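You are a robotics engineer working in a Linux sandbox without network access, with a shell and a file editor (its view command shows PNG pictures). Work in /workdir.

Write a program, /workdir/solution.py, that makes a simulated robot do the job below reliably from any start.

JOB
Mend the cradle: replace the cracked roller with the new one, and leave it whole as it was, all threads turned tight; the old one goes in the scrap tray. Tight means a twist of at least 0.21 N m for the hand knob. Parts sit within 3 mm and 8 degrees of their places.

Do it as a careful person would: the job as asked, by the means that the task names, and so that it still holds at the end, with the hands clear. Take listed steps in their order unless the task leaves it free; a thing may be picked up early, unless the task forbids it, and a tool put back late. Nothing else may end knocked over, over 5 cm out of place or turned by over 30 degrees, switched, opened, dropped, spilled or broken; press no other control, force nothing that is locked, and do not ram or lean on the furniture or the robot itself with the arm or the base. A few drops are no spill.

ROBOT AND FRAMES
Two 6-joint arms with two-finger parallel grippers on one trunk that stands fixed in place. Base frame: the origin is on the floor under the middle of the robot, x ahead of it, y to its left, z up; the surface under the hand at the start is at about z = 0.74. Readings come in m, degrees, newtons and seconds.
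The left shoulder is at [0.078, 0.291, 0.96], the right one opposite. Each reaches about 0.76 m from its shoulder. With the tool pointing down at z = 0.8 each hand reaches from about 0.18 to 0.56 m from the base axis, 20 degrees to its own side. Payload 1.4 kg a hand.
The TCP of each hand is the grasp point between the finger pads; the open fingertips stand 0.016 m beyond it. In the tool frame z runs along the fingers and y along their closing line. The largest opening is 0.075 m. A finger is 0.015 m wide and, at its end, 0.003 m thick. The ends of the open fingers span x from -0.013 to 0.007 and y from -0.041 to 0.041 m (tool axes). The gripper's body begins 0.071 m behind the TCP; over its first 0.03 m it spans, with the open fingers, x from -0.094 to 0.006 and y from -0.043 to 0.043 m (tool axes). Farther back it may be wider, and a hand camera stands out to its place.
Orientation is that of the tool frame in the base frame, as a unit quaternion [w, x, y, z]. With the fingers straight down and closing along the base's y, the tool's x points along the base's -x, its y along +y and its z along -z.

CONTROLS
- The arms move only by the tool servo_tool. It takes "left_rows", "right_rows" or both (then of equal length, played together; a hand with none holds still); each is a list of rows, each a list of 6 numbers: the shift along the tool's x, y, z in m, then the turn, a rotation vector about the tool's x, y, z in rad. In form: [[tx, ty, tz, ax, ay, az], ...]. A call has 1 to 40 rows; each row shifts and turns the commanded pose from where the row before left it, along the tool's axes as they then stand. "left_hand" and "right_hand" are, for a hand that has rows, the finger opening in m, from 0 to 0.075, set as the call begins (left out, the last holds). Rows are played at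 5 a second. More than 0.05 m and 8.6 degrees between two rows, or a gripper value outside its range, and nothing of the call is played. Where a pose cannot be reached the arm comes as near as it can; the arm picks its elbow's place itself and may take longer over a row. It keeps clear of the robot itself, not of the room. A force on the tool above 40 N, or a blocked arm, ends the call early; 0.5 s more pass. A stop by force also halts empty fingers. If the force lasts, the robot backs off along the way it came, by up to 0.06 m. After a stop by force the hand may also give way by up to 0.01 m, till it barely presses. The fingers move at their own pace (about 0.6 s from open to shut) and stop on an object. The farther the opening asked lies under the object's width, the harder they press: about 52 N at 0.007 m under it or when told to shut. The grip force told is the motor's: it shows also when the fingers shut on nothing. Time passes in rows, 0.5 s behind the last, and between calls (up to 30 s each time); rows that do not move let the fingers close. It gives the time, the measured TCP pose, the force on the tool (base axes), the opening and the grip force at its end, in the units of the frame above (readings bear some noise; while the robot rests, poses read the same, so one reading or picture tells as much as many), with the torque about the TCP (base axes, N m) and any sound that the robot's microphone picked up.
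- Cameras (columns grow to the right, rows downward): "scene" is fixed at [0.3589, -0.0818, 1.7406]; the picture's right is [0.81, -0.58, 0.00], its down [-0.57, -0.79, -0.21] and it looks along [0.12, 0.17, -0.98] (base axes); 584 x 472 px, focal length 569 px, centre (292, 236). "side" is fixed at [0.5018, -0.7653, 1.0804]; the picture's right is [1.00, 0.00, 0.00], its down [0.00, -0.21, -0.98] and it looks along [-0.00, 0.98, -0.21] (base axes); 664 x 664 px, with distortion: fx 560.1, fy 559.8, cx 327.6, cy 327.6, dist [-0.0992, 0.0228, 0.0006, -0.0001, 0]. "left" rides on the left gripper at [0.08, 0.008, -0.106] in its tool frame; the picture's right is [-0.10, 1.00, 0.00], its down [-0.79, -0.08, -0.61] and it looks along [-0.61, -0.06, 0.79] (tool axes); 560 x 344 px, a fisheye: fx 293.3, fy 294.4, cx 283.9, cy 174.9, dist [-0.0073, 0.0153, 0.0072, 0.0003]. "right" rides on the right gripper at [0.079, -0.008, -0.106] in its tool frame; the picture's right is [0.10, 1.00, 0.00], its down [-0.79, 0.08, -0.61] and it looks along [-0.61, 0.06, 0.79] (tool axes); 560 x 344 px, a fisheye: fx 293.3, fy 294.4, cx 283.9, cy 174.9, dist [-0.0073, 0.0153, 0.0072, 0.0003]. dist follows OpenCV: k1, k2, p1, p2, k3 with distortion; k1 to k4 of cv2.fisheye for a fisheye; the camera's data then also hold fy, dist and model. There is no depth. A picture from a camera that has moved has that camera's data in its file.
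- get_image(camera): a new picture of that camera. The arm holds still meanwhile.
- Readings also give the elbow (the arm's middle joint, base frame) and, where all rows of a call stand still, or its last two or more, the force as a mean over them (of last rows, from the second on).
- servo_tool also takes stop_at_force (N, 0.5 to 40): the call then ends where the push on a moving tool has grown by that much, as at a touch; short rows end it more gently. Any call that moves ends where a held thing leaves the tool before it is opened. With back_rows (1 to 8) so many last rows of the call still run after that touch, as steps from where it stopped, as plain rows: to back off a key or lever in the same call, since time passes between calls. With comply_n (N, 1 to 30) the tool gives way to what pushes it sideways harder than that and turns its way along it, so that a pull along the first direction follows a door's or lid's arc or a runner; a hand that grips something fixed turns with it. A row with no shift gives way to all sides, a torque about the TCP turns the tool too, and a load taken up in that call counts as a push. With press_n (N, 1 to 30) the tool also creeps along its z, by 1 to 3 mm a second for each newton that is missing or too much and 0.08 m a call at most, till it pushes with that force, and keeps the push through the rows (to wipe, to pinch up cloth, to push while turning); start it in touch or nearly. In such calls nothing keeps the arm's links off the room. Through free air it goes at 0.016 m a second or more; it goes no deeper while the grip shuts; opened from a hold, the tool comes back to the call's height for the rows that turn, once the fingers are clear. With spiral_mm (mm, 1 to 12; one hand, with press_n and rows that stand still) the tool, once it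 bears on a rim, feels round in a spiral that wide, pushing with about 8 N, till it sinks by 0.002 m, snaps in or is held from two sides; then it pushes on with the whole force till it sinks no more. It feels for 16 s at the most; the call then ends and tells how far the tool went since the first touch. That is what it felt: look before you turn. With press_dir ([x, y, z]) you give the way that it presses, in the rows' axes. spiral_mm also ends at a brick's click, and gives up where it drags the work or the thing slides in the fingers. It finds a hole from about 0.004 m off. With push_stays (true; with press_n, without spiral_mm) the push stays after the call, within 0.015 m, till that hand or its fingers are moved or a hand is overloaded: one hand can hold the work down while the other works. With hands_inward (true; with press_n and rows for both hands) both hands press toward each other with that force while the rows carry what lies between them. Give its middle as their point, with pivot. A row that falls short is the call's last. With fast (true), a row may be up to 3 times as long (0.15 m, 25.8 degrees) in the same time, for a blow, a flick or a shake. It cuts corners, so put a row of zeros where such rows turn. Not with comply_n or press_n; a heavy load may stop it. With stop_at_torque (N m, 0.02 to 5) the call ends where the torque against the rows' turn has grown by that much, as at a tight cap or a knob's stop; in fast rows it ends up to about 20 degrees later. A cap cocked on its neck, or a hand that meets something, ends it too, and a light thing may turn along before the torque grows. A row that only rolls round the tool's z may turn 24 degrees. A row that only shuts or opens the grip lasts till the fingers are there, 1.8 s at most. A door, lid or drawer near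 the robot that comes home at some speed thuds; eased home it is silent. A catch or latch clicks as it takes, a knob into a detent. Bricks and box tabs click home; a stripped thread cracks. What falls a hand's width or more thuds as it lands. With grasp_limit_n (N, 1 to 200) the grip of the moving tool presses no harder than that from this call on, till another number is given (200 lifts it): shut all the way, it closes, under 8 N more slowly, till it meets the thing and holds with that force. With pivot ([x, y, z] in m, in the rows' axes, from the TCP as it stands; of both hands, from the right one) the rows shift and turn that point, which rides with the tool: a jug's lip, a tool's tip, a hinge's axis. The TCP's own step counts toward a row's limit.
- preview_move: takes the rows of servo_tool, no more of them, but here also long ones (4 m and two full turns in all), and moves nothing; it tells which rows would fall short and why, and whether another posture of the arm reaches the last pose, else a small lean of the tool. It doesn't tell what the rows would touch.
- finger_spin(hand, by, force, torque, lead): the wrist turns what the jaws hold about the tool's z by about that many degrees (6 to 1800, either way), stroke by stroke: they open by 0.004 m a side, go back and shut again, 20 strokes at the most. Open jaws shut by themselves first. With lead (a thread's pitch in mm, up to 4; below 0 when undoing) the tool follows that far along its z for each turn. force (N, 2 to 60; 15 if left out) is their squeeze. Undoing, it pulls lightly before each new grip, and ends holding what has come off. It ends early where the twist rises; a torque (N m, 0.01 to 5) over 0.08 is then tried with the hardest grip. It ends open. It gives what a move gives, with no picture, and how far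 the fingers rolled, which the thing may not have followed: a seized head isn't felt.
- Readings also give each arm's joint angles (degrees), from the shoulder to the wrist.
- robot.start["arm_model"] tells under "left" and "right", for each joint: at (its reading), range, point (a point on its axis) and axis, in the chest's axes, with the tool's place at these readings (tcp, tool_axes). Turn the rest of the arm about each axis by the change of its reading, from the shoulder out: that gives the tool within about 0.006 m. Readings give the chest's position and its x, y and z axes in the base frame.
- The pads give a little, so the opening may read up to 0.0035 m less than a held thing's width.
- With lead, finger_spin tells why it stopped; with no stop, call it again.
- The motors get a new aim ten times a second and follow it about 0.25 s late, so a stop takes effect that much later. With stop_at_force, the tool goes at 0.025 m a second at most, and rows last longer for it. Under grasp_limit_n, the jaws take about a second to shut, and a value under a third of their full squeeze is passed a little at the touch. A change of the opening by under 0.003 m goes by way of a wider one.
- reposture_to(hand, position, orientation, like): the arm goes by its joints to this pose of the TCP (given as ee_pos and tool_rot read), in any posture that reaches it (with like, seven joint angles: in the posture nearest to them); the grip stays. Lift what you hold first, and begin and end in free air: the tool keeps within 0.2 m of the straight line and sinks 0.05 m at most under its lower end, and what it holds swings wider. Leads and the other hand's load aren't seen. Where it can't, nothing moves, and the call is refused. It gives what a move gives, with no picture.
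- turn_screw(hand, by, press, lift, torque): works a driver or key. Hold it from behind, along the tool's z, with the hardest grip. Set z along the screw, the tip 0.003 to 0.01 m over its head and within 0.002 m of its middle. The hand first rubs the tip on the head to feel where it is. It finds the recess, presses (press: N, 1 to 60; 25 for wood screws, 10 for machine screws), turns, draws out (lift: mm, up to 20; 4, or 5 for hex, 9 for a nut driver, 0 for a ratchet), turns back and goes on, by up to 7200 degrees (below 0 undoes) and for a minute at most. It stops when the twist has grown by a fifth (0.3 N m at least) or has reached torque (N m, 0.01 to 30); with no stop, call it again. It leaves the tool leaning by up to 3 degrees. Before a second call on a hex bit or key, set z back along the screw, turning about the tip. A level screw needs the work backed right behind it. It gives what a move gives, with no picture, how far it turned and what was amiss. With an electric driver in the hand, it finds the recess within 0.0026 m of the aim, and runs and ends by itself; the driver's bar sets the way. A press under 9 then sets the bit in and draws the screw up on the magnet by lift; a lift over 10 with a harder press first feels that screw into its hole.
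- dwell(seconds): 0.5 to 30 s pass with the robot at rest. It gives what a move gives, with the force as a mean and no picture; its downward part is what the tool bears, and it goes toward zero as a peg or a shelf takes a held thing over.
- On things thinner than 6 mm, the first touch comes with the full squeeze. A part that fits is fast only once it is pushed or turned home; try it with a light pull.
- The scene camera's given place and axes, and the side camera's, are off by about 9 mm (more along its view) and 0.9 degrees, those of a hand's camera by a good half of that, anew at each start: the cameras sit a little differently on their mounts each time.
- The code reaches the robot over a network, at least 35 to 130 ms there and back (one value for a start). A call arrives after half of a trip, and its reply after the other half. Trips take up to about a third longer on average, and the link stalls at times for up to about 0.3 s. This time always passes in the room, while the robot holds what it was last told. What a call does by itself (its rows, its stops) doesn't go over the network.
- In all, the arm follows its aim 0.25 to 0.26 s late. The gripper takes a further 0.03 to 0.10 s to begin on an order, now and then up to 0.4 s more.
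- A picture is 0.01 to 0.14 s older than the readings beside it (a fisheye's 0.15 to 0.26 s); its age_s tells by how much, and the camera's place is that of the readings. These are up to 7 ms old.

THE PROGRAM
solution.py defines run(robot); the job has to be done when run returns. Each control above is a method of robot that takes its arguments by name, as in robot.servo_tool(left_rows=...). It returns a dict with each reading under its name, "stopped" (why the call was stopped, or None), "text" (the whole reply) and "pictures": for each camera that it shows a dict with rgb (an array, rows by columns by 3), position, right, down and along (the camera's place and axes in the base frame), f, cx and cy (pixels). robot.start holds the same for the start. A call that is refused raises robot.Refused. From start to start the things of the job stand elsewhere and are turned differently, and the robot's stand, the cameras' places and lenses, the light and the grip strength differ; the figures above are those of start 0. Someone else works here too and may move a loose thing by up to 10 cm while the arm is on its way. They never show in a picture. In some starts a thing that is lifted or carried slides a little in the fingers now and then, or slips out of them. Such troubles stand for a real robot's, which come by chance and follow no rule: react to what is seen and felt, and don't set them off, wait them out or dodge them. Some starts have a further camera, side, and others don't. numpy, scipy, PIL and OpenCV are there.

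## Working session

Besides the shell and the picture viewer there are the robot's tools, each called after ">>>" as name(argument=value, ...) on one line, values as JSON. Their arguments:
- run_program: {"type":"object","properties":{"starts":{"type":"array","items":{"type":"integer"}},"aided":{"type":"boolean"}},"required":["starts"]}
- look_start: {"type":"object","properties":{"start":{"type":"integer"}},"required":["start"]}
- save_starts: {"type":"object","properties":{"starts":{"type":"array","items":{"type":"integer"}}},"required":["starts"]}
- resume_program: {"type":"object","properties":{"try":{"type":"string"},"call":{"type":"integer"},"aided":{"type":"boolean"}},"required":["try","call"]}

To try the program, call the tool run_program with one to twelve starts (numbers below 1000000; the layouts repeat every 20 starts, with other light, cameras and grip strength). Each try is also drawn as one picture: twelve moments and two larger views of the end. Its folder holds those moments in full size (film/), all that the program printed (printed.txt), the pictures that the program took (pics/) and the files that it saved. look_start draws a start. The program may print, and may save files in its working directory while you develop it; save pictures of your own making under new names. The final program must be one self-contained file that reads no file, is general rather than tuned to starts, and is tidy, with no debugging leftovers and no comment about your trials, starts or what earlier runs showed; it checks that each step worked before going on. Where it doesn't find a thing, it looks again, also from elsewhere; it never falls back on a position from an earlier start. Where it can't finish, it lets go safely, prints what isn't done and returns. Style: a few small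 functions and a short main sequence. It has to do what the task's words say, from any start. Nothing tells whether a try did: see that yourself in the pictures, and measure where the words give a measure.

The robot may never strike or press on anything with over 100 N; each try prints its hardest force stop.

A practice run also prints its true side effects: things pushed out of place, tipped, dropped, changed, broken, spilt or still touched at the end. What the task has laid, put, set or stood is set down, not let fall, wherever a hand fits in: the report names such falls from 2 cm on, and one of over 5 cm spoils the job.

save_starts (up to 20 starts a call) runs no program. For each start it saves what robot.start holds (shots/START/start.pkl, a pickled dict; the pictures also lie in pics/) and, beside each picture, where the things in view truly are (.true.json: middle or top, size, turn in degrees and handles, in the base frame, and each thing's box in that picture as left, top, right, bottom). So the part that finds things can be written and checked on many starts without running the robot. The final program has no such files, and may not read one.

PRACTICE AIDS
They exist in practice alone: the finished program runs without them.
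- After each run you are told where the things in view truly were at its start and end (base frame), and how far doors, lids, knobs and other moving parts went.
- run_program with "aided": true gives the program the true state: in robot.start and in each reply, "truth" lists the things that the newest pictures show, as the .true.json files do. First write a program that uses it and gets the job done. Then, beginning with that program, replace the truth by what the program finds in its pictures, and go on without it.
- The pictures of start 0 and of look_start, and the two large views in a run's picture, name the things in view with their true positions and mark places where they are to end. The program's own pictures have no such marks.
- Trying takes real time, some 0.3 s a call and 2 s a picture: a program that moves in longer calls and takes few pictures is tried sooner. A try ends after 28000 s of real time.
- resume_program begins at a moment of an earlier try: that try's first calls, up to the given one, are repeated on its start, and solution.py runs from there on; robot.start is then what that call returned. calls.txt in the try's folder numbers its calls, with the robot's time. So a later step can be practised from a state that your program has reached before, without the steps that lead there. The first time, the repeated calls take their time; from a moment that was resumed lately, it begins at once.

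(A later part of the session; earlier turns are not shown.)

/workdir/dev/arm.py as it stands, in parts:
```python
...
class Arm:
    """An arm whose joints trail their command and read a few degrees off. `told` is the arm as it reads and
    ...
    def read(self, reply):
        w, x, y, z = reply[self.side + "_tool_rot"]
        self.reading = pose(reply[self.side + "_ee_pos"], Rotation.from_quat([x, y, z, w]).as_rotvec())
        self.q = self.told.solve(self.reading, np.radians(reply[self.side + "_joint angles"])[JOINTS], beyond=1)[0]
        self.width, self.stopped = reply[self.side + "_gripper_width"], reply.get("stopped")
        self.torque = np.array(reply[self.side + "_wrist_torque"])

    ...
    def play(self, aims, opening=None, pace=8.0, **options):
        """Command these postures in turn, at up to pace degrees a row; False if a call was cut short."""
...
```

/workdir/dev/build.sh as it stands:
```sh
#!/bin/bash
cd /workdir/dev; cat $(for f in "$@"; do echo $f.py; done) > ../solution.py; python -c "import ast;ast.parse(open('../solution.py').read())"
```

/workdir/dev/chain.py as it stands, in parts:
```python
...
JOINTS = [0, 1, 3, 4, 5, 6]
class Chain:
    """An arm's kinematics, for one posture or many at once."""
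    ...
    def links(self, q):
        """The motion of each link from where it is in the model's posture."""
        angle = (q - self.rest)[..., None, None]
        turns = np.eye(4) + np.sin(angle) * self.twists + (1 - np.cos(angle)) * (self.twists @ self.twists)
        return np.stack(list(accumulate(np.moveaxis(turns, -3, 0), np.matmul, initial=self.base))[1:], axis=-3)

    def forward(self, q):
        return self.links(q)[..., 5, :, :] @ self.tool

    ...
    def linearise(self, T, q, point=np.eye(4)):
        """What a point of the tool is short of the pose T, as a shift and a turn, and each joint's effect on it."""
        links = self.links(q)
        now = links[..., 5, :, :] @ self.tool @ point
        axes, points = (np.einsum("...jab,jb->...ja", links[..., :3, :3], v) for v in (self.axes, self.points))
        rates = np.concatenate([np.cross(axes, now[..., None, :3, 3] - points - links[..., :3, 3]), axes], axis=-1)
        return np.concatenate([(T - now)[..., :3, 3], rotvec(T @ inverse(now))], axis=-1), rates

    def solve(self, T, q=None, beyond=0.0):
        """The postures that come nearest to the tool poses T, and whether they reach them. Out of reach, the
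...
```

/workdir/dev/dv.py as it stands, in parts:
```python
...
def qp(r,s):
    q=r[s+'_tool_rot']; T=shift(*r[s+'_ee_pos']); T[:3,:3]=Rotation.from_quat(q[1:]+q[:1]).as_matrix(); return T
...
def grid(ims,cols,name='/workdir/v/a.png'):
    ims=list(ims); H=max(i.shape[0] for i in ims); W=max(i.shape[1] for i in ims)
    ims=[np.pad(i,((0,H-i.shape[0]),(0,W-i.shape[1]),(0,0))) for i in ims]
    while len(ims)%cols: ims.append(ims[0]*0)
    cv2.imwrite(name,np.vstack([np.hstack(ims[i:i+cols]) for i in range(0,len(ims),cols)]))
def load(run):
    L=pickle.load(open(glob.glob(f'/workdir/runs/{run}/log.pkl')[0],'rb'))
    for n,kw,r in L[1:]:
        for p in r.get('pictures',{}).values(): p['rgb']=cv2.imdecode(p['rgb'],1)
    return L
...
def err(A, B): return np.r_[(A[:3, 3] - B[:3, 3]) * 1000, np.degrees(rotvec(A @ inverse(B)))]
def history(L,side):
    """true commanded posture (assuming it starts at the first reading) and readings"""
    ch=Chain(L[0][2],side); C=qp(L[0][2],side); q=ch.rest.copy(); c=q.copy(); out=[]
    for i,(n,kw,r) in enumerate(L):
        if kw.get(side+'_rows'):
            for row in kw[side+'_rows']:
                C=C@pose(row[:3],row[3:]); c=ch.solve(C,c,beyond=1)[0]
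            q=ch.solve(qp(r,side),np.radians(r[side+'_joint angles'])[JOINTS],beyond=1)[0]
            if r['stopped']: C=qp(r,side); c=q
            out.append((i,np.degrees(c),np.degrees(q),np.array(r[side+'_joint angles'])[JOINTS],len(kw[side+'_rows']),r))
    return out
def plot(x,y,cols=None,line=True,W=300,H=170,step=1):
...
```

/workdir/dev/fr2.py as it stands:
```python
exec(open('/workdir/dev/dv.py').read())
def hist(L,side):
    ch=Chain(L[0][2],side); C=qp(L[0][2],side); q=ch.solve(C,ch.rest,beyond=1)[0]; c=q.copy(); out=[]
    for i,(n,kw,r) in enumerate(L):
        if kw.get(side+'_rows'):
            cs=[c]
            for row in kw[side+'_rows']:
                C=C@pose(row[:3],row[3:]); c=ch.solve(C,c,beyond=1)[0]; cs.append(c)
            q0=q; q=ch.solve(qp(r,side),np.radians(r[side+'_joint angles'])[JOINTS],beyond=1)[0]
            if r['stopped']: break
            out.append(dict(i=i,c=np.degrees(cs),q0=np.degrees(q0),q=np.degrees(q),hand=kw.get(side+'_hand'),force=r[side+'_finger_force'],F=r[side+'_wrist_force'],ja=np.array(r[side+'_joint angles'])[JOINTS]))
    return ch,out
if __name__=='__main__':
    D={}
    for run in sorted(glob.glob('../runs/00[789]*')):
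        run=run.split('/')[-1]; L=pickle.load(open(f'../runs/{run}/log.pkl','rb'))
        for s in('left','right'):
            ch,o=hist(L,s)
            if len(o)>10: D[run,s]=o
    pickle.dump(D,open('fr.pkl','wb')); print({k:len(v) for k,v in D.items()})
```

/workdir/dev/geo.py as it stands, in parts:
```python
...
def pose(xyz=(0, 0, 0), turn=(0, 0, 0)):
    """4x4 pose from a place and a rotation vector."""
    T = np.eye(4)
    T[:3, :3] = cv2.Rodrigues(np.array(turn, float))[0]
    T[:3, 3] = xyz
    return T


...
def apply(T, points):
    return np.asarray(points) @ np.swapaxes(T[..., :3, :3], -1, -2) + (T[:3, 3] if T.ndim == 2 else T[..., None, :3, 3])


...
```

View /workdir/v/a.png

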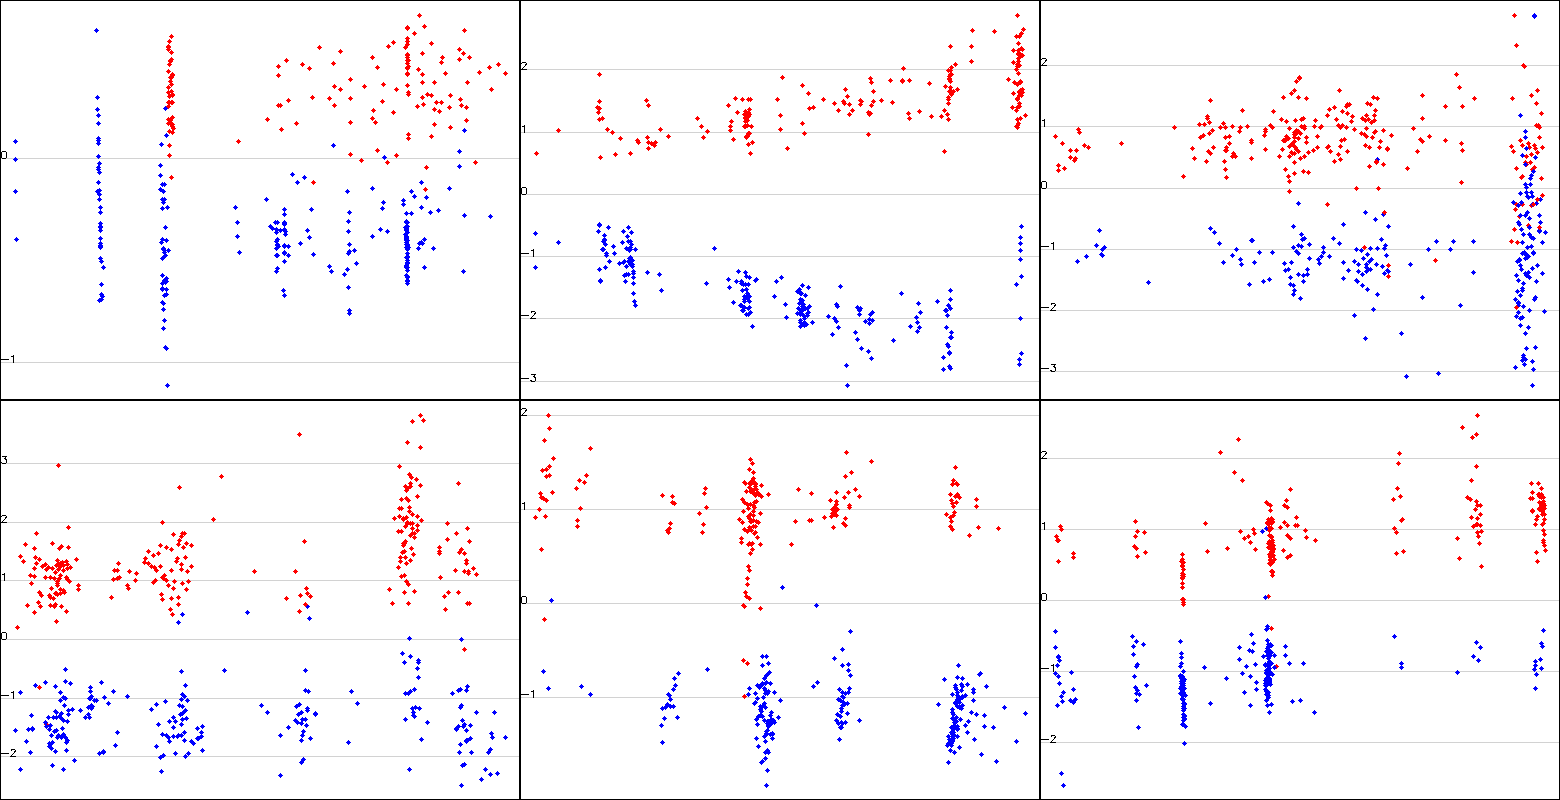

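```bash
cd /workdir/dev; cat > ik.py <<'E'
exec(open('/workdir/dev/dv.py').read())
def seqs(run,side):
    L=pickle.load(open(f'/workdir/runs/{run}/log.pkl','rb')); ch=Chain(L[0][2],side); C=qp(L[0][2],side); out=[]
    for i,(n,kw,r) in enumerate(L):
        if kw.get(side+'_rows'):
            if r['stopped']: break
            Ts=[]
            for row in kw[side+'_rows']:
                row=np.array(row); Ts+=[C@pose(row[:3]/2,row[3:]/2),C@pose(row[:3],row[3:])]; C=Ts[-1]
            Ts+=[C]*5
            q=ch.solve(qp(r,side),np.radians(r[side+'_joint angles'])[JOINTS],beyond=1)[0]
            out.append((i,np.array(Ts),q,r[side+'_finger_force'],np.r_[r[side+'_wrist_force'],r[side+'_wrist_torque']]))
    return ch,out
def sim(ch,S,P):
    """P: rows of lam,w,tp,tr,minit,maxit ; batch over parameter sets"""
    lam,w,tp,tr,mn,mx=P.T; n=len(P); c=np.tile(ch.rest,(n,1)); W=np.c_[np.ones((n,3)),np.outer(w,np.ones(3))]
    res=[]; qprev=ch.rest; CC=[]
    for i,Ts,qm,f,F in S:
        q=np.tile(qprev,(n,1)); Lk=ch.links(qm); arm=abs(np.cross(apply(ch.forward(qm),[-.04,0,-.13])-apply(Lk[1],ch.points[1]),[0,0,-1])@(Lk[1,:3,:3]@ch.axes[1]))
        band=np.radians([.42,.3+3.2*arm,1.15,1.35,1.15,1.0])
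        for T in Ts:
            for it in range(int(mx.max())):
                e,J=ch.linearise(T,c); go=((np.linalg.norm(e[:,:3],axis=1)>tp)|(np.linalg.norm(e[:,3:],axis=1)>tr)|(it<mn))&(it<mx)
                if not go.any(): break
                J=J*W[:,None]; c=c+go[:,None]*np.linalg.solve(J@np.swapaxes(J,1,2)+lam[:,None,None]**2*np.eye(6),J@(e*W)[...,None])[...,0]
            q=np.clip(q,c-band,c+band)
        res.append(np.degrees(q-qm)); CC.append(np.degrees(c-qm)); qprev=qm
    return np.array(res),np.array(CC)
if __name__=='__main__':
    ch,S=seqs(sys.argv[1],sys.argv[2]); S=S[:int(sys.argv[3])]
    P=np.array([[.001,1,1e-6,1e-6,0,10]]+[[l,w,tp,tp*k,mn,25] for l in(.02,.05,.1) for w in(.3,1) for tp in(.0005,.001,.002) for k in(5,15) for mn in(0,1)])
    r,_=sim(ch,S,P); free=np.array([s[3]<3 for s in S]); e=r[free][3:].std(0)
    print(P[0],e[0])
    for k in np.argsort(e[:,1:4].sum(1))[:8]: print(P[k]*[1,1,1000,1000,1,1],e[k])
E
(time python ik.py 009_start11 left 90) 2>&1 & (time python ik.py 008_start2 right 110) 2>&1; wait
```

```text
[ 0.  1.  0.  0.  0. 10.] [0.16 0.27 0.49 0.36 0.19 0.17]
[ 0.02  0.3   1.    5.    0.   25.  ] [0.16 0.25 0.45 0.32 0.19 0.16]
[ 0.02  0.3   2.   10.    0.   25.  ] [0.16 0.25 0.45 0.33 0.2  0.17]
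[ 0.02  1.    1.    5.    0.   25.  ] [0.16 0.25 0.45 0.33 0.19 0.16]
[ 0.05  0.3   0.5   2.5   0.   25.  ] [0.17 0.24 0.47 0.34 0.19 0.17]
[ 0.05  0.3   1.    5.    0.   25.  ] [0.17 0.24 0.48 0.33 0.2  0.17]
[ 0.1  1.   0.5  2.5  0.  25. ] [0.16 0.24 0.46 0.35 0.19 0.17]
[ 0.05  1.    0.5   2.5   0.   25.  ] [0.16 0.25 0.46 0.34 0.19 0.17]
[ 0.02  0.3   1.   15.    0.   25.  ] [0.16 0.25 0.46 0.34 0.2  0.17]

real	0m1.867s
user	0m1.796s
sys	0m0.048s
[ 0.  1.  0.  0.  0. 10.] [0.11 0.35 0.86 0.62 0.19 0.37]
[ 0.1  1.   0.5  2.5  1.  25. ] [0.11 0.35 0.84 0.6  0.19 0.37]
[ 0.1  1.   0.5  7.5  1.  25. ] [0.11 0.35 0.84 0.6  0.19 0.37]
[ 0.1  0.3  0.5  7.5  1.  25. ] [0.11 0.38 0.85 0.58 0.19 0.37]
[ 0.05  1.    0.5   7.5   0.   25.  ] [0.11 0.36 0.86 0.58 0.19 0.37]
[ 0.05  1.    0.5   2.5   0.   25.  ] [0.11 0.36 0.86 0.58 0.19 0.37]
[ 0.1  0.3  0.5  2.5  1.  25. ] [0.11 0.38 0.85 0.58 0.19 0.37]
[ 0.02  0.3   0.5   2.5   0.   25.  ] [0.11 0.35 0.86 0.6  0.19 0.37]
[ 0.02  0.3   0.5   7.5   0.   25.  ] [0.11 0.35 0.86 0.6  0.19 0.37]

real	0m3.928s
user	0m3.881s
sys	0m0.044s
```

```bash
cd /workdir/dev; cat ex7.py | head -40; cat > /tmp/b.py <<'E'
exec(open('/workdir/dev/dv.py').read())
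D=pickle.load(open('fr.pkl','rb'))
for e in D['008_start2','right'][55:100]:
    f=lambda v:' '.join('%5.2f'%x for x in v)
    print(e['i'],len(e['c'])-1,'dc',f(e['c'][-1]-e['c'][0]),'| dq',f(e['q']-e['q0']),'| c-q',f(e['c'][-1]-e['q']),'|',e['q'][2].round(0))
E
python /tmp/b.py
```

```text
DOWN = np.diag([-1.0, 1, -1, 1])
def job(R):
    a = Arm(R, "right"); rng = np.random.default_rng(0)
    for q0 in ([-40, 45, 45, 50, 90, 0], [-40, 15, 85, 70, 90, 0]):
        q0 = np.radians(q0); a.play([q0, q0]); R.say(a.reading[:3, 3])
        amp = FRICTION + np.radians([.4, .6, .8, .8, .6, .6]); sg = np.array([1, 1, -1, 1, 1, 1])
        for s in np.r_[np.linspace(0, 1, 5), np.linspace(1, -1, 13)[1:], np.linspace(-1, 1, 13)[1:]]:
            a.play([q0 + amp * s * sg])
        d = 1
        for n in (1, 2, 4, 8, 16):
            for k in range(4):
                d = -d; sg2 = sg if k < 2 else np.ones(6)
                goal = q0 + (FRICTION + np.radians(rng.uniform(.2, 1.5, 6))) * d * sg2
                a.play(list(np.linspace(a.aim, goal, n + 1)[1:]))
                if k == 1: a.play([goal] * 5)
56 7 dc -1.61 -32.42 37.29 18.21 -2.49 -1.04 | dq -1.00 -29.38 36.54 18.55 -0.89  0.18 | c-q -0.24 -1.39  1.47  0.72 -0.91 -0.59 | 84.0
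57 1 dc  0.00  0.00  0.00  0.00  0.00  0.00 | dq -0.02  0.00 -0.01  0.04 -0.12 -0.11 | c-q -0.22 -1.39  1.48  0.68 -0.79 -0.48 | 84.0
58 1 dc  0.21  0.54 -0.52  0.57  0.45  0.34 | dq  0.08  0.04 -0.01  0.56  0.10  0.14 | c-q -0.09 -0.89  0.96  0.70 -0.44 -0.28 | 84.0
59 1 dc  0.20  0.54 -0.52  0.57  0.45  0.34 | dq  0.23 -0.13  0.18  0.28  0.13 -0.04 | c-q -0.12 -0.22  0.26  0.99 -0.13  0.09 | 84.0
60 1 dc  0.20  0.54 -0.52  0.57  0.45  0.34 | dq -0.03  0.16 -0.15  0.50 -0.06  0.09 | c-q  0.11  0.16 -0.11  1.06  0.38  0.34 | 84.0
61 1 dc  0.20  0.54 -0.52  0.57  0.45  0.34 | dq  0.17 -0.07  0.15  0.46  0.21  0.05 | c-q  0.15  0.77 -0.79  1.18  0.62  0.62 | 84.0
62 1 dc -0.14 -0.36  0.35 -0.38 -0.30 -0.22 | dq -0.14  0.02 -0.09  0.22 -0.08 -0.02 | c-q  0.15  0.39 -0.35  0.57  0.41  0.42 | 84.0
63 1 dc -0.14 -0.36  0.35 -0.38 -0.30 -0.22 | dq -0.06 -0.02 -0.03 -0.03 -0.15 -0.05 | c-q  0.07  0.05  0.03  0.22  0.26  0.25 | 84.0
64 1 dc -0.14 -0.36  0.35 -0.38 -0.30 -0.22 | dq  0.01 -0.01 -0.01  0.02  0.00  0.01 | c-q -0.08 -0.30  0.39 -0.19 -0.04  0.01 | 84.0
65 1 dc -0.14 -0.36  0.35 -0.38 -0.30 -0.22 | dq -0.09 -0.08  0.05 -0.08 -0.05 -0.08 | c-q -0.13 -0.58  0.68 -0.49 -0.29 -0.13 | 84.0
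66 1 dc -0.14 -0.36  0.35 -0.38 -0.30 -0.22 | dq  0.02  0.10 -0.11  0.11  0.04  0.02 | c-q -0.28 -1.04  1.14 -0.98 -0.63 -0.37 | 84.0
67 1 dc -0.14 -0.36  0.35 -0.38 -0.30 -0.22 | dq -0.10  0.02  0.35 -0.21 -0.08  0.01 | c-q -0.31 -1.42  1.14 -1.15 -0.85 -0.61 | 84.0
68 1 dc -0.14 -0.36  0.35 -0.38 -0.30 -0.22 | dq -0.07 -0.08  0.60 -0.34 -0.19 -0.05 | c-q -0.38 -1.70  0.89 -1.19 -0.96 -0.78 | 84.0
69 1 dc -0.14 -0.36  0.35 -0.38 -0.30 -0.22 | dq  0.00 -0.33  0.36 -0.47 -0.15  0.01 | c-q -0.52 -1.73  0.88 -1.11 -1.11 -1.01 | 85.0
70 1 dc -0.14 -0.36  0.35 -0.38 -0.30 -0.22 | dq -0.01 -0.42  0.39 -0.30 -0.12 -0.01 | c-q -0.64 -1.67  0.84 -1.19 -1.29 -1.23 | 85.0
71 1 dc -0.14 -0.36  0.35 -0.38 -0.30 -0.22 | dq -0.38 -0.50  0.52 -0.51 -0.74 -0.53 | c-q -0.40 -1.53  0.67 -1.06 -0.85 -0.93 | 86.0
72 1 dc -0.14 -0.36  0.35 -0.38 -0.30 -0.22 | dq  0.04 -0.14  0.17 -0.25 -0.08 -0.06 | c-q -0.57 -1.75  0.84 -1.19 -1.07 -1.09 | 86.0
73 1 dc -0.14 -0.36  0.35 -0.38 -0.30 -0.22 | dq -0.03 -0.42  0.15 -0.19 -0.06 -0.13 | c-q -0.68 -1.68  1.05 -1.38 -1.31 -1.18 | 86.0
74 1 dc  0.14  0.36 -0.35  0.38  0.30  0.22 | dq -0.00  0.06 -0.06 -0.01 -0.00 -0.00 | c-q -0.54 -1.39  0.75 -0.99 -1.01 -0.95 | 86.0
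75 1 dc  0.14  0.36 -0.35  0.38  0.30  0.22 | dq  0.01 -0.02  0.04 -0.03  0.00  0.01 | c-q -0.42 -1.02  0.36 -0.58 -0.71 -0.74 | 86.0
76 1 dc  0.14  0.36 -0.35  0.38  0.30  0.22 | dq  0.00 -0.00  0.02 -0.02  0.00  0.00 | c-q -0.28 -0.66 -0.01 -0.17 -0.41 -0.52 | 86.0
77 1 dc  0.14  0.36 -0.35  0.38  0.30  0.22 | dq  0.07 -0.03  0.08 -0.05  0.01  0.07 | c-q -0.22 -0.27 -0.44  0.26 -0.12 -0.36 | 86.0
78 1 dc  0.14  0.36 -0.35  0.38  0.30  0.22 | dq -0.08  0.09 -0.07  0.09  0.03  0.02 | c-q  0.00 -0.01 -0.72  0.56  0.14 -0.16 | 86.0
79 1 dc  0.14  0.36 -0.35  0.38  0.30  0.22 | dq  0.25  0.07 -0.04  0.04  0.18  0.13 | c-q -0.11  0.29 -1.03  0.90  0.26 -0.06 | 86.0
80 1 dc  0.14  0.36 -0.35  0.38  0.30  0.22 | dq -0.05 -0.06 -0.03  0.24 -0.08 -0.05 | c-q  0.08  0.71 -1.35  1.04  0.64  0.21 | 86.0
81 1 dc  0.14  0.36 -0.35  0.38  0.30  0.22 | dq  0.14  0.10 -0.53  0.50  0.17  0.12 | c-q  0.07  0.97 -1.17  0.92  0.77  0.31 | 85.0
82 1 dc  0.14  0.36 -0.35  0.38  0.30  0.22 | dq  0.04  0.02 -0.03  0.08  0.15 -0.01 | c-q  0.17  1.30 -1.49  1.22  0.92  0.55 | 85.0
83 1 dc  0.14  0.36 -0.35  0.38  0.30  0.22 | dq -0.01  0.34 -0.51  0.57  0.26 -0.03 | c-q  0.31  1.33 -1.32  1.04  0.96  0.80 | 85.0
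84 1 dc  0.14  0.36 -0.35  0.38  0.30  0.22 | dq  0.13  0.23 -0.31  0.29  0.49  0.46 | c-q  0.32  1.45 -1.36  1.13  0.77  0.57 | 85.0
85 1 dc  0.14  0.36 -0.35  0.38  0.30  0.22 | dq  0.11  0.55 -0.56  0.50  0.31 -0.02 | c-q  0.34  1.26 -1.15  1.01  0.76  0.81 | 84.0
86 1 dc -1.89 -4.46  4.86 -4.73 -3.54 -2.61 | dq -0.94 -1.42  2.73 -1.72 -1.36 -0.47 | c-q -0.61 -1.78  0.97 -2.00 -1.42 -1.34 | 87.0
87 1 dc  2.84  4.35 -4.42  4.51  3.90  2.93 | dq  2.08  1.05 -1.80  0.51  1.25  0.88 | c-q  0.16  1.52 -1.65  1.99  1.23  0.72 | 85.0
88 5 dc  0.00  0.00  0.00  0.00  0.00  0.00 | dq  0.06  0.17 -0.18  0.74  0.39  0.25 | c-q  0.10  1.35 -1.47  1.25  0.84  0.46 | 85.0
89 2 dc -3.45 -4.52 -0.21 -4.31 -4.63 -3.43 | dq -3.27 -1.73 -0.58 -1.55 -2.35 -1.84 | c-q -0.08 -1.45 -1.11 -1.51 -1.44 -1.13 | 84.0
90 2 dc  3.54  4.71  4.09  4.71  4.97  2.90 | dq  3.04  2.17  1.77  2.33  2.24  0.63 | c-q  0.42  1.10  1.22  0.87  1.29  1.14 | 86.0
91 2 dc -3.02 -5.16 -0.66 -5.24 -4.44 -3.17 | dq -2.38 -2.63 -0.19 -2.38 -1.79 -0.90 | c-q -0.22 -1.43  0.74 -2.00 -1.37 -1.12 | 86.0
92 2 dc  1.78  5.16 -3.16  5.32  3.70  3.89 | dq  1.37  2.43 -1.06  2.02  1.39  1.76 | c-q  0.19  1.30 -1.36  1.30  0.94  1.01 | 85.0
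93 5 dc  0.00  0.00  0.00  0.00  0.00  0.00 | dq  0.04  0.04 -0.19  0.51  0.40  0.38 | c-q  0.15  1.26 -1.17  0.78  0.55  0.64 | 85.0
94 2 dc -2.48 -4.14 -1.02 -4.33 -3.65 -3.37 | dq -1.91 -1.55 -0.91 -1.80 -1.71 -1.40 | c-q -0.41 -1.33 -1.28 -1.74 -1.40 -1.33 | 84.0
95 2 dc  3.10  4.93  5.13  3.88  3.65  3.58 | dq  2.78  2.44  3.17  1.10  1.38  1.51 | c-q -0.09  1.17  0.68  1.04  0.87  0.74 | 87.0
96 4 dc -3.02 -5.43 -0.56 -5.09 -3.56 -3.26 | dq -2.62 -2.81 -0.35 -2.42 -1.42 -1.39 | c-q -0.49 -1.45  0.47 -1.64 -1.28 -1.13 | 86.0
97 4 dc  3.53  5.22 -4.32  5.94  4.41  3.11 | dq  2.87  2.41 -2.33  2.91  2.25  1.17 | c-q  0.17  1.36 -1.52  1.39  0.89  0.81 | 84.0
98 5 dc  0.00  0.00  0.00  0.00  0.00  0.00 | dq  0.05 -0.15  0.07  0.24  0.31  0.25 | c-q  0.12  1.51 -1.59  1.15  0.58  0.57 | 84.0
99 4 dc -3.50 -4.88  0.68 -5.52 -4.93 -3.09 | dq -2.77 -1.73 -0.51 -2.68 -3.08 -1.38 | c-q -0.61 -1.64 -0.39 -1.69 -1.27 -1.15 | 84.0
100 4 dc  2.87  5.00  3.91  5.02  3.98  2.80 | dq  2.09  2.57  2.27  2.29  1.84  1.12 | c-q  0.17  0.80  1.25  1.05  0.87  0.54 | 86.0
```

```bash
cd /workdir/dev; cat > /tmp/b.py <<'E'
exec(open('/workdir/dev/ik.py').read().split("if __name__")[0])
D=pickle.load(open('fr.pkl','rb'))
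for k in (('008_start2','right'),('009_start11','left'),('009_start19','right')):
    d=np.array([e['q']-e['ja'] for e in D[k]]); print(k,d.mean(0),d.std(0).round(3).tolist())
rng=np.random.default_rng(0)
for run,side in(('008_start2','right'),('008_start4','right')):
    ch,S=seqs(run,side); n=500
    lu=lambda a,b:np.exp(rng.uniform(np.log(a),np.log(b),n))
    P=np.c_[lu(.003,.3),lu(.05,1),lu(.0003,.004),lu(.002,.04),rng.integers(0,2,n),rng.choice([1,2,3,5,10,20],n)]; P[0]=[.001,1,1e-6,1e-6,0,10]
    r,_=sim(ch,S,P); e=r[3:].std(0); print(e[0])
    for k in np.argsort((e/e[0]).sum(1))[:4]: print(P[k]*[1,1,1000,1000,1,1],e[k])
    R=r[3:55,0]; print(np.corrcoef(R.T).round(1))
E
python /tmp/b.py
```

```text
('008_start2', 'right') [-0.01  0.   -0.01 -0.    0.   -0.01] [0.038, 0.077, 0.141, 0.11, 0.053, 0.052]
('009_start11', 'left') [ 0.   -0.01  0.03 -0.02  0.   -0.  ] [0.033, 0.119, 0.243, 0.177, 0.061, 0.055]
('009_start19', 'right') [-0.01  0.01  0.02 -0.03 -0.01  0.  ] [0.045, 0.056, 0.073, 0.071, 0.055, 0.067]
[0.16 0.27 0.49 0.36 0.19 0.17]
[ 0.01  0.08  1.77  4.85  0.   10.  ] [0.16 0.24 0.44 0.31 0.19 0.16]
[0.04 0.37 2.12 4.21 0.   5.  ] [0.17 0.24 0.46 0.31 0.19 0.16]
[0.02 0.29 3.11 4.5  0.   2.  ] [0.16 0.24 0.44 0.32 0.19 0.16]
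[0.04 0.37 0.9  5.8  0.   3.  ] [0.16 0.24 0.45 0.32 0.19 0.17]
[[ 1.  -0.2  0.2 -0.2  0.3  0. ]
 [-0.2  1.  -0.6  0.8  0.1  0.4]
 [ 0.2 -0.6  1.  -0.8  0.1 -0.2]
 [-0.2  0.8 -0.8  1.   0.2  0.4]
 [ 0.3  0.1  0.1  0.2  1.   0.6]
 [ 0.   0.4 -0.2  0.4  0.6  1. ]]
[0.16 0.25 0.45 0.36 0.19 0.19]
[ 0.01  0.05  0.7   5.81  0.   20.  ] [0.16 0.25 0.41 0.29 0.18 0.19]
[ 0.01  0.07  0.41  4.17  0.   10.  ] [0.16 0.26 0.42 0.29 0.18 0.18]
[ 0.01  0.05  2.77  4.28  0.   20.  ] [0.16 0.25 0.41 0.3  0.18 0.19]
[0.02 0.1  1.   4.73 0.   3.  ] [0.16 0.26 0.43 0.3  0.18 0.19]
[[ 1.   0.2  0.   0.2  0.2  0. ]
 [ 0.2  1.  -0.4  0.5  0.1 -0.1]
 [ 0.  -0.4  1.  -0.7  0.   0.1]
 [ 0.2  0.5 -0.7  1.   0.3 -0.2]
 [ 0.2  0.1  0.   0.3  1.   0.6]
 [ 0.  -0.1  0.1 -0.2  0.6  1. ]]
```

```bash
cd /workdir/dev; cat > ex9.py <<'E'

def job(R):
    a = Arm(R, "right")
    q0 = np.radians([-40, 50, 38, 55, 90, 0]); a.play([q0, q0])
    d = np.radians([3, 6, -12, 6, 5, 5])
    out = lambda n: list(np.linspace(q0 - d, q0, n + 1)[1:])
    for n in (3, 10):
        for k in range(8):
            a.play([q0 - d]); a.play(out(n))
            if k >= 6:
                for _ in range(3): a.play([q0])
    for k in range(14): a.play([a.aim + d * 0.0005])
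    for k in range(14): a.play([a.aim + d * 0.02])
    for k in range(6):
        a.play([q0 - d] + out(3) + [q0] * 8)
E
./build.sh head geo chain arm shapes fitting things eye rec ex9
```

```text
(no output)
```

>>> run_program(starts=[2], aided=true)

```text
start 2: the program ran to its end; ended at 97 s after 79 calls; force stops 0; side effects: none; picture: runs/010_start2/film.png
truly, at the start (base frame, m): roller cradle middle [0.443, -0.042, 0.775], turned -1.0 degrees; roller middle [0.387, -0.041, 0.782], turned -1.0 degrees; roller middle [0.742, -0.207, 0.767], turned -145.0 degrees; roller middle [0.499, -0.043, 0.782], turned -1.0 degrees; keeper frame middle [0.443, -0.042, 0.807], turned -1.0 degrees; hand knob middle [0.341, -0.04, 0.806], turned -1.0 degrees; hand knob middle [0.545, -0.044, 0.806], turned -1.0 degrees; cracked roller middle [0.443, -0.042, 0.782], turned -1.0 degrees; turn scrap top [0.301, 0.195, 0.744], turned -51.0 degrees; scrap tray middle [0.301, 0.195, 0.757], turned -51.0 degrees; roller leaflet middle [0.674, 0.199, 0.873], turned -34.0 degrees
truly, at the end (base frame, m): roller cradle middle [0.443, -0.042, 0.775], turned -1.0 degrees; roller middle [0.387, -0.041, 0.782], turned -1.0 degrees; roller middle [0.742, -0.207, 0.767], turned -145.0 degrees; roller middle [0.499, -0.043, 0.782], turned -1.0 degrees; keeper frame middle [0.443, -0.042, 0.807], turned -1.0 degrees; hand knob middle [0.341, -0.04, 0.806], turned -1.0 degrees; hand knob middle [0.545, -0.044, 0.806], turned -1.0 degrees; cracked roller middle [0.443, -0.042, 0.782], turned -1.0 degrees; turn scrap top [0.301, 0.195, 0.744], turned -51.0 degrees; scrap tray middle [0.301, 0.195, 0.757], turned -51.0 degrees; roller leaflet middle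 [0.674, 0.199, 0.873], turned -34.0 degrees
```

```bash
cd /workdir/dev; cat > /tmp/b.py <<'E'
exec(open('/workdir/dev/fr2.py').read().split("if __name__")[0])
L=load('010_start2'); ch,o=hist(L,'right')
f=lambda v:' '.join('%5.2f'%x for x in v)
for e in o:
    if e['q'][2]<44: print(e['i'],len(e['c'])-1,'c-ja',f(e['c'][-1]-e['ja']),'|',f(err(qp(L[e['i']][2],'right'),ch.forward(np.radians(e['c'][-1])))[:3]),'| F',f(e['F']))
E
python /tmp/b.py
```

```text
1 21 c-ja  0.30  0.80  0.30 -2.20 -0.10 -0.80 | -8.10  3.12  5.58 | F -4.30  4.90 -2.20
3 3 c-ja  0.30  1.50 -0.80  1.60  1.20  1.40 |  2.40 -2.38 12.88 | F -5.10  3.80 -1.90
5 3 c-ja  0.20  2.10 -2.30  1.90  0.90  1.20 | -0.10 -0.58  9.48 | F -5.20  4.00 -2.60
7 3 c-ja  0.30  1.90 -1.20  1.90  1.30  1.50 |  1.60 -2.68 14.48 | F -4.80  3.10 -2.10
9 3 c-ja  0.40  1.90 -1.80  2.10  1.30  1.40 |  1.20 -2.08 11.38 | F -5.20  4.20 -2.80
11 3 c-ja  0.30  2.00 -1.10  1.70  1.40  1.30 |  1.60 -1.48 15.38 | F -5.50  4.10 -3.80
13 3 c-ja  0.30  2.20 -1.90  2.00  1.30  1.30 |  1.20 -1.28 13.68 | F -4.80  3.50 -2.20
15 3 c-ja  0.40  1.60 -1.10  1.50  1.20  1.20 |  0.60 -2.48 11.58 | F -3.70  3.30 -2.90
16 1 c-ja  0.40  1.60 -1.10  1.40  0.80  1.00 | -0.30 -2.98 11.38 | F -3.00  2.60 -1.80
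17 1 c-ja  0.40  1.60 -1.00  1.30  0.80  1.00 | -0.30 -2.98 11.28 | F -3.30  2.40 -0.90
18 1 c-ja  0.40  1.60 -1.00  1.30  0.80  1.00 | -0.20 -2.98 11.28 | F -3.00  2.90 -1.30
20 3 c-ja  0.50  1.90 -1.40  1.70  1.50  1.50 |  0.60 -2.58 12.88 | F -5.10  4.10 -1.90
21 1 c-ja  0.50  1.80 -1.30  1.30  0.90  1.20 | -1.30 -2.68 11.08 | F -3.60  2.90 -2.00
22 1 c-ja  0.50  1.70 -1.30  1.30  0.90  1.20 | -1.20 -2.68 11.08 | F -4.50  3.60 -1.80
23 1 c-ja  0.40  1.70 -1.30  1.30  0.90  1.20 | -1.20 -2.68 11.08 | F -4.50  3.60 -1.70
25 10 c-ja  0.50  1.80 -1.30  1.20  1.00  1.20 | -1.50 -2.48 11.78 | F -4.60  3.90 -2.50
27 10 c-ja  0.40  1.20  0.00  0.60  0.90  1.20 | -0.30 -3.18 12.58 | F -5.90  4.90 -3.20
29 10 c-ja  0.60  1.50 -0.60  0.80  1.20  1.40 | -1.50 -3.28 12.98 | F -5.80  3.50 -2.40
31 10 c-ja  0.40  1.60 -0.90  1.20  0.80  1.10 | -0.90 -3.28 12.08 | F -6.00  5.20 -3.20
33 10 c-ja  0.40  1.50 -0.80  1.10  0.90  1.20 | -1.00 -2.78 11.88 | F -6.60  4.00 -1.70
35 10 c-ja  0.40  1.30 -0.30  0.80  0.80  1.20 | -0.60 -3.38 12.08 | F -5.20  4.30 -3.20
37 10 c-ja  0.40  0.60  1.10 -0.10  0.70  1.10 | -0.10 -3.28 12.78 | F -4.00  2.90 -1.90
38 1 c-ja  0.30  0.60  1.10 -0.10  0.50  1.00 | -0.30 -3.38 12.68 | F -4.70  3.20 -2.10
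39 1 c-ja  0.30  0.60  1.10 -0.10  0.50  1.00 | -0.20 -3.38 12.68 | F -4.40  2.60 -2.20
40 1 c-ja  0.30  0.60  1.10 -0.10  0.50  1.00 | -0.20 -3.28 12.68 | F -4.50  4.00 -2.50
42 10 c-ja  0.40  1.20 -0.10  0.90  0.80  1.10 |  0.40 -3.68 13.08 | F -3.60  4.20 -2.30
43 1 c-ja  0.40  1.20 -0.10  0.70  0.60  1.00 | -0.40 -3.18 12.28 | F -5.00  5.00 -3.20
44 1 c-ja  0.40  1.20 -0.10  0.70  0.60  1.00 | -0.30 -3.18 12.28 | F -4.60  3.10 -2.70
45 1 c-ja  0.40  1.20  0.00  0.70  0.60  1.00 | -0.20 -3.18 12.28 | F -4.80  3.80 -2.30
46 1 c-ja  0.40  1.20 -0.01  0.60  0.60  1.00 | -0.21 -3.09 12.38 | F -5.20  3.40 -2.60
47 1 c-ja  0.40  1.21 -0.01  0.61  0.61  1.01 | -0.12 -3.09 12.38 | F -5.60  3.30 -2.50
48 1 c-ja  0.30  1.11 -0.02  0.61  0.61  1.01 | -0.03 -3.10 12.38 | F -3.80  4.10 -2.10
49 1 c-ja  0.31  1.11 -0.02  0.61  0.61  1.01 |  0.06 -3.10 12.38 | F -5.20  3.10 -2.30
50 1 c-ja  0.31  1.11  0.07  0.61  0.61  1.01 |  0.05 -3.10 12.37 | F -4.80  3.50 -2.60
51 1 c-ja  0.31  1.12  0.06  0.62  0.62  1.02 | -0.07 -3.01 12.37 | F -4.80  4.70 -2.70
52 1 c-ja  0.31  1.12  0.06  0.62  0.62  1.02 |  0.02 -3.01 12.37 | F -4.20  2.70 -2.00
53 1 c-ja  0.31  1.12  0.05  0.62  0.62  1.02 |  0.01 -3.02 12.47 | F -4.20  2.20 -1.00
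54 1 c-ja  0.31  1.13  0.05  0.63  0.62  1.02 |  0.10 -3.02 12.47 | F -4.00  3.80 -2.20
55 1 c-ja  0.32  1.13  0.14  0.63  0.63  1.03 |  0.19 -3.02 12.46 | F -4.90  3.30 -2.10
56 1 c-ja  0.32  1.13  0.13  0.63  0.63  1.03 |  0.18 -2.93 12.46 | F -5.30  4.30 -1.90
57 1 c-ja  0.32  1.14  0.13  0.64  0.63  1.03 |  0.27 -2.93 12.46 | F -3.70  3.70 -2.10
58 1 c-ja  0.32  1.04  0.12  0.64  0.63  1.03 |  0.26 -2.94 12.46 | F -5.40  3.20 -1.70
59 1 c-ja  0.32  1.04  0.12  0.64  0.64  1.04 |  0.35 -2.94 12.45 | F -4.80  3.20 -2.20
60 1 c-ja  0.38  1.16 -0.12  0.76  0.74  1.14 | -0.06 -3.10 12.37 | F -3.90  3.80 -1.60
61 1 c-ja  0.44  1.28 -0.26  0.88  0.84  1.24 | -0.27 -3.17 12.49 | F -4.60  2.60 -1.60
62 1 c-ja  0.50  1.00  0.10  0.60  0.94  1.34 | -0.28 -3.33 11.20 | F -4.90  4.60 -2.50
63 1 c-ja  0.46  1.12 -0.14  0.62  1.04  1.34 | -0.78 -3.30 11.02 | F -5.60  4.60 -2.60
64 1 c-ja  0.52  1.14 -0.18  0.74  1.04  1.44 | -0.79 -3.67 11.44 | F -5.80  4.40 -2.50
65 1 c-ja  0.58  1.26 -0.42  0.86  1.14  1.44 | -1.19 -3.84 11.36 | F -6.40  4.90 -2.40
66 1 c-ja  0.44  0.98  0.24  0.68  0.84  0.84 | -0.09 -3.81 12.18 | F -3.30  3.30 -1.20
67 1 c-ja  0.50  1.10 -0.10  0.80  0.84  0.94 | -0.50 -3.89 12.00 | F -2.40  2.50 -0.90
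68 1 c-ja  0.46  1.22 -0.34  0.92  0.94  0.94 | -0.49 -3.67 11.92 | F -4.60  2.50 -2.40
69 1 c-ja  0.52  1.34 -0.48  1.04  1.04  1.04 | -0.89 -3.84 11.95 | F -3.90  3.10 -1.00
70 1 c-ja  0.58  1.56 -0.92  1.16  1.14  1.14 | -1.19 -3.62 11.47 | F -4.80  4.50 -2.40
71 1 c-ja  0.44  1.58 -0.86  1.08  0.84  1.14 | -0.98 -3.00 12.19 | F -5.40  3.40 -2.50
72 1 c-ja  0.40  1.60 -1.00  1.00  0.84  1.14 | -1.38 -2.89 11.62 | F -6.40  4.10 -3.00
73 1 c-ja  0.46  1.52 -0.64  0.92  0.84  1.24 | -1.07 -3.17 12.05 | F -5.10  3.60 -2.90
74 12 c-ja  0.30  1.60 -0.40  0.90  0.70  1.20 |  0.10 -2.28 14.48 | F -3.60  2.60 -1.60
75 12 c-ja  0.20  1.20 -0.40  0.60  1.10  1.30 |  0.30 -0.68  9.78 | F -5.10  3.50 -2.90
76 12 c-ja  0.30  0.40  0.90  0.10  1.20  1.30 |  1.50 -2.08  9.68 | F -5.10  3.90 -3.20
77 12 c-ja  0.20  0.60  1.30  0.20  1.00  1.20 |  2.70 -2.98 14.78 | F -2.50  2.00 -2.10
78 12 c-ja  0.30  0.10  2.10 -1.00  1.00  1.20 |  0.60 -1.78 11.68 | F -6.20  3.90 -2.50
79 12 c-ja  0.40  0.20  1.60 -0.70  1.20  1.30 |  0.20 -1.48 10.48 | F -4.90  4.70 -2.80
```

```bash
cd /workdir/dev; cat > /tmp/b.py <<'E'
exec(open('/workdir/dev/dv.py').read())
D=pickle.load(open('fr.pkl','rb')); ims=[]
for k,lim in ((('009_start11','left'),230),(('009_start19','right'),75)):
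    o=[e for e in D[k] if e['hand']==0.05 and len(e['c'])>8 and 30<e['i']<lim]
    for j in range(6): ims.append(plot([e['i'] for e in o],[e['c'][-1][j]-e['ja'][j] for e in o],step=.5))
L=load('010_start2'); print(L[5][2]['text'])
grid(ims,6)
E
python /tmp/b.py; head -c 900 ../runs/010_start2/calls.txt
```

```text
time_s: 8.8
left_ee_pos: [0.302, 0.1373, 0.971]
left_tool_rot: [-0.009, 0.005, 1.0, 0.012]
left_wrist_force: [-0.3, -0.3, 0.3]
left_wrist_torque: [0.0, -0.01, 0.02]
left_gripper_width: 0.0749
left_finger_force: 0.1
left_joint angles: [30.1, 14.0, 0.0, 91.1, 76.5, 90.8, 29.5]
left_elbow: [0.1316, 0.2558, 1.2178]
right_ee_pos: [0.5, -0.6698, 0.9893]
right_tool_rot: [0.312, 0.312, 0.89, -0.11]
right_wrist_force: [-5.2, 4.0, -2.6]
right_wrist_torque: [-0.02, -0.07, 0.04]
right_gripper_width: 0.0751
right_finger_force: 0.2
right_joint angles: [-40.2, 47.9, 0.0, 40.3, 53.1, 89.1, -1.2]
right_elbow: [0.2246, -0.4404, 1.1388]
right joints allow a turn about the tool's z of: [120.0, -120.0]
chest position: [-0.0, 0.0, 0.96]
chest axes: [[1.0, 0.0, 0.0], [0.0, 1.0, 0.0], [0.0, 0.0, 1.0]]
1 4.8 s servo_tool
2 5.5 s servo_tool
3 6.7 s servo_tool
4 7.5 s servo_tool
5 8.8 s servo_tool
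6 9.6 s servo_tool
7 10.8 s servo_tool
8 11.6 s servo_tool
9 12.7 s servo_tool
10 13.5 s servo_tool
11 14.7 s servo_tool
12 15.6 s servo_tool
13 16.8 s servo_tool
14 17.6 s servo_tool
15 18.9 s servo_tool
16 19.6 s servo_tool
17 20.4 s servo_tool
18 21.2 s servo_tool
19 21.9 s servo_tool
20 23.1 s servo_tool
21 23.9 s servo_tool
22 24.6 s servo_tool
23 25.4 s servo_tool
24 26.2 s servo_tool
25 28.8 s servo_tool
26 29.5 s servo_tool
27 32.2 s servo_tool
28 33.0 s servo_tool
29 35.5 s servo_tool
30 36.3 s servo_tool
31 38.9 s servo_tool
32 39.6 s servo_tool
33 42.2 s servo_tool
34 43.0 s servo_tool
35 45.5 s servo_tool
36 46.3 s servo_tool
37 48.9 s servo_tool
38 49.7 s servo_tool
39 50.4 s servo_tool
40 51.2 s servo_tool
41 52.0 s servo_tool
42 54.5 s servo_tool
43 55.3 s servo_tool
44 56.1 s se
```

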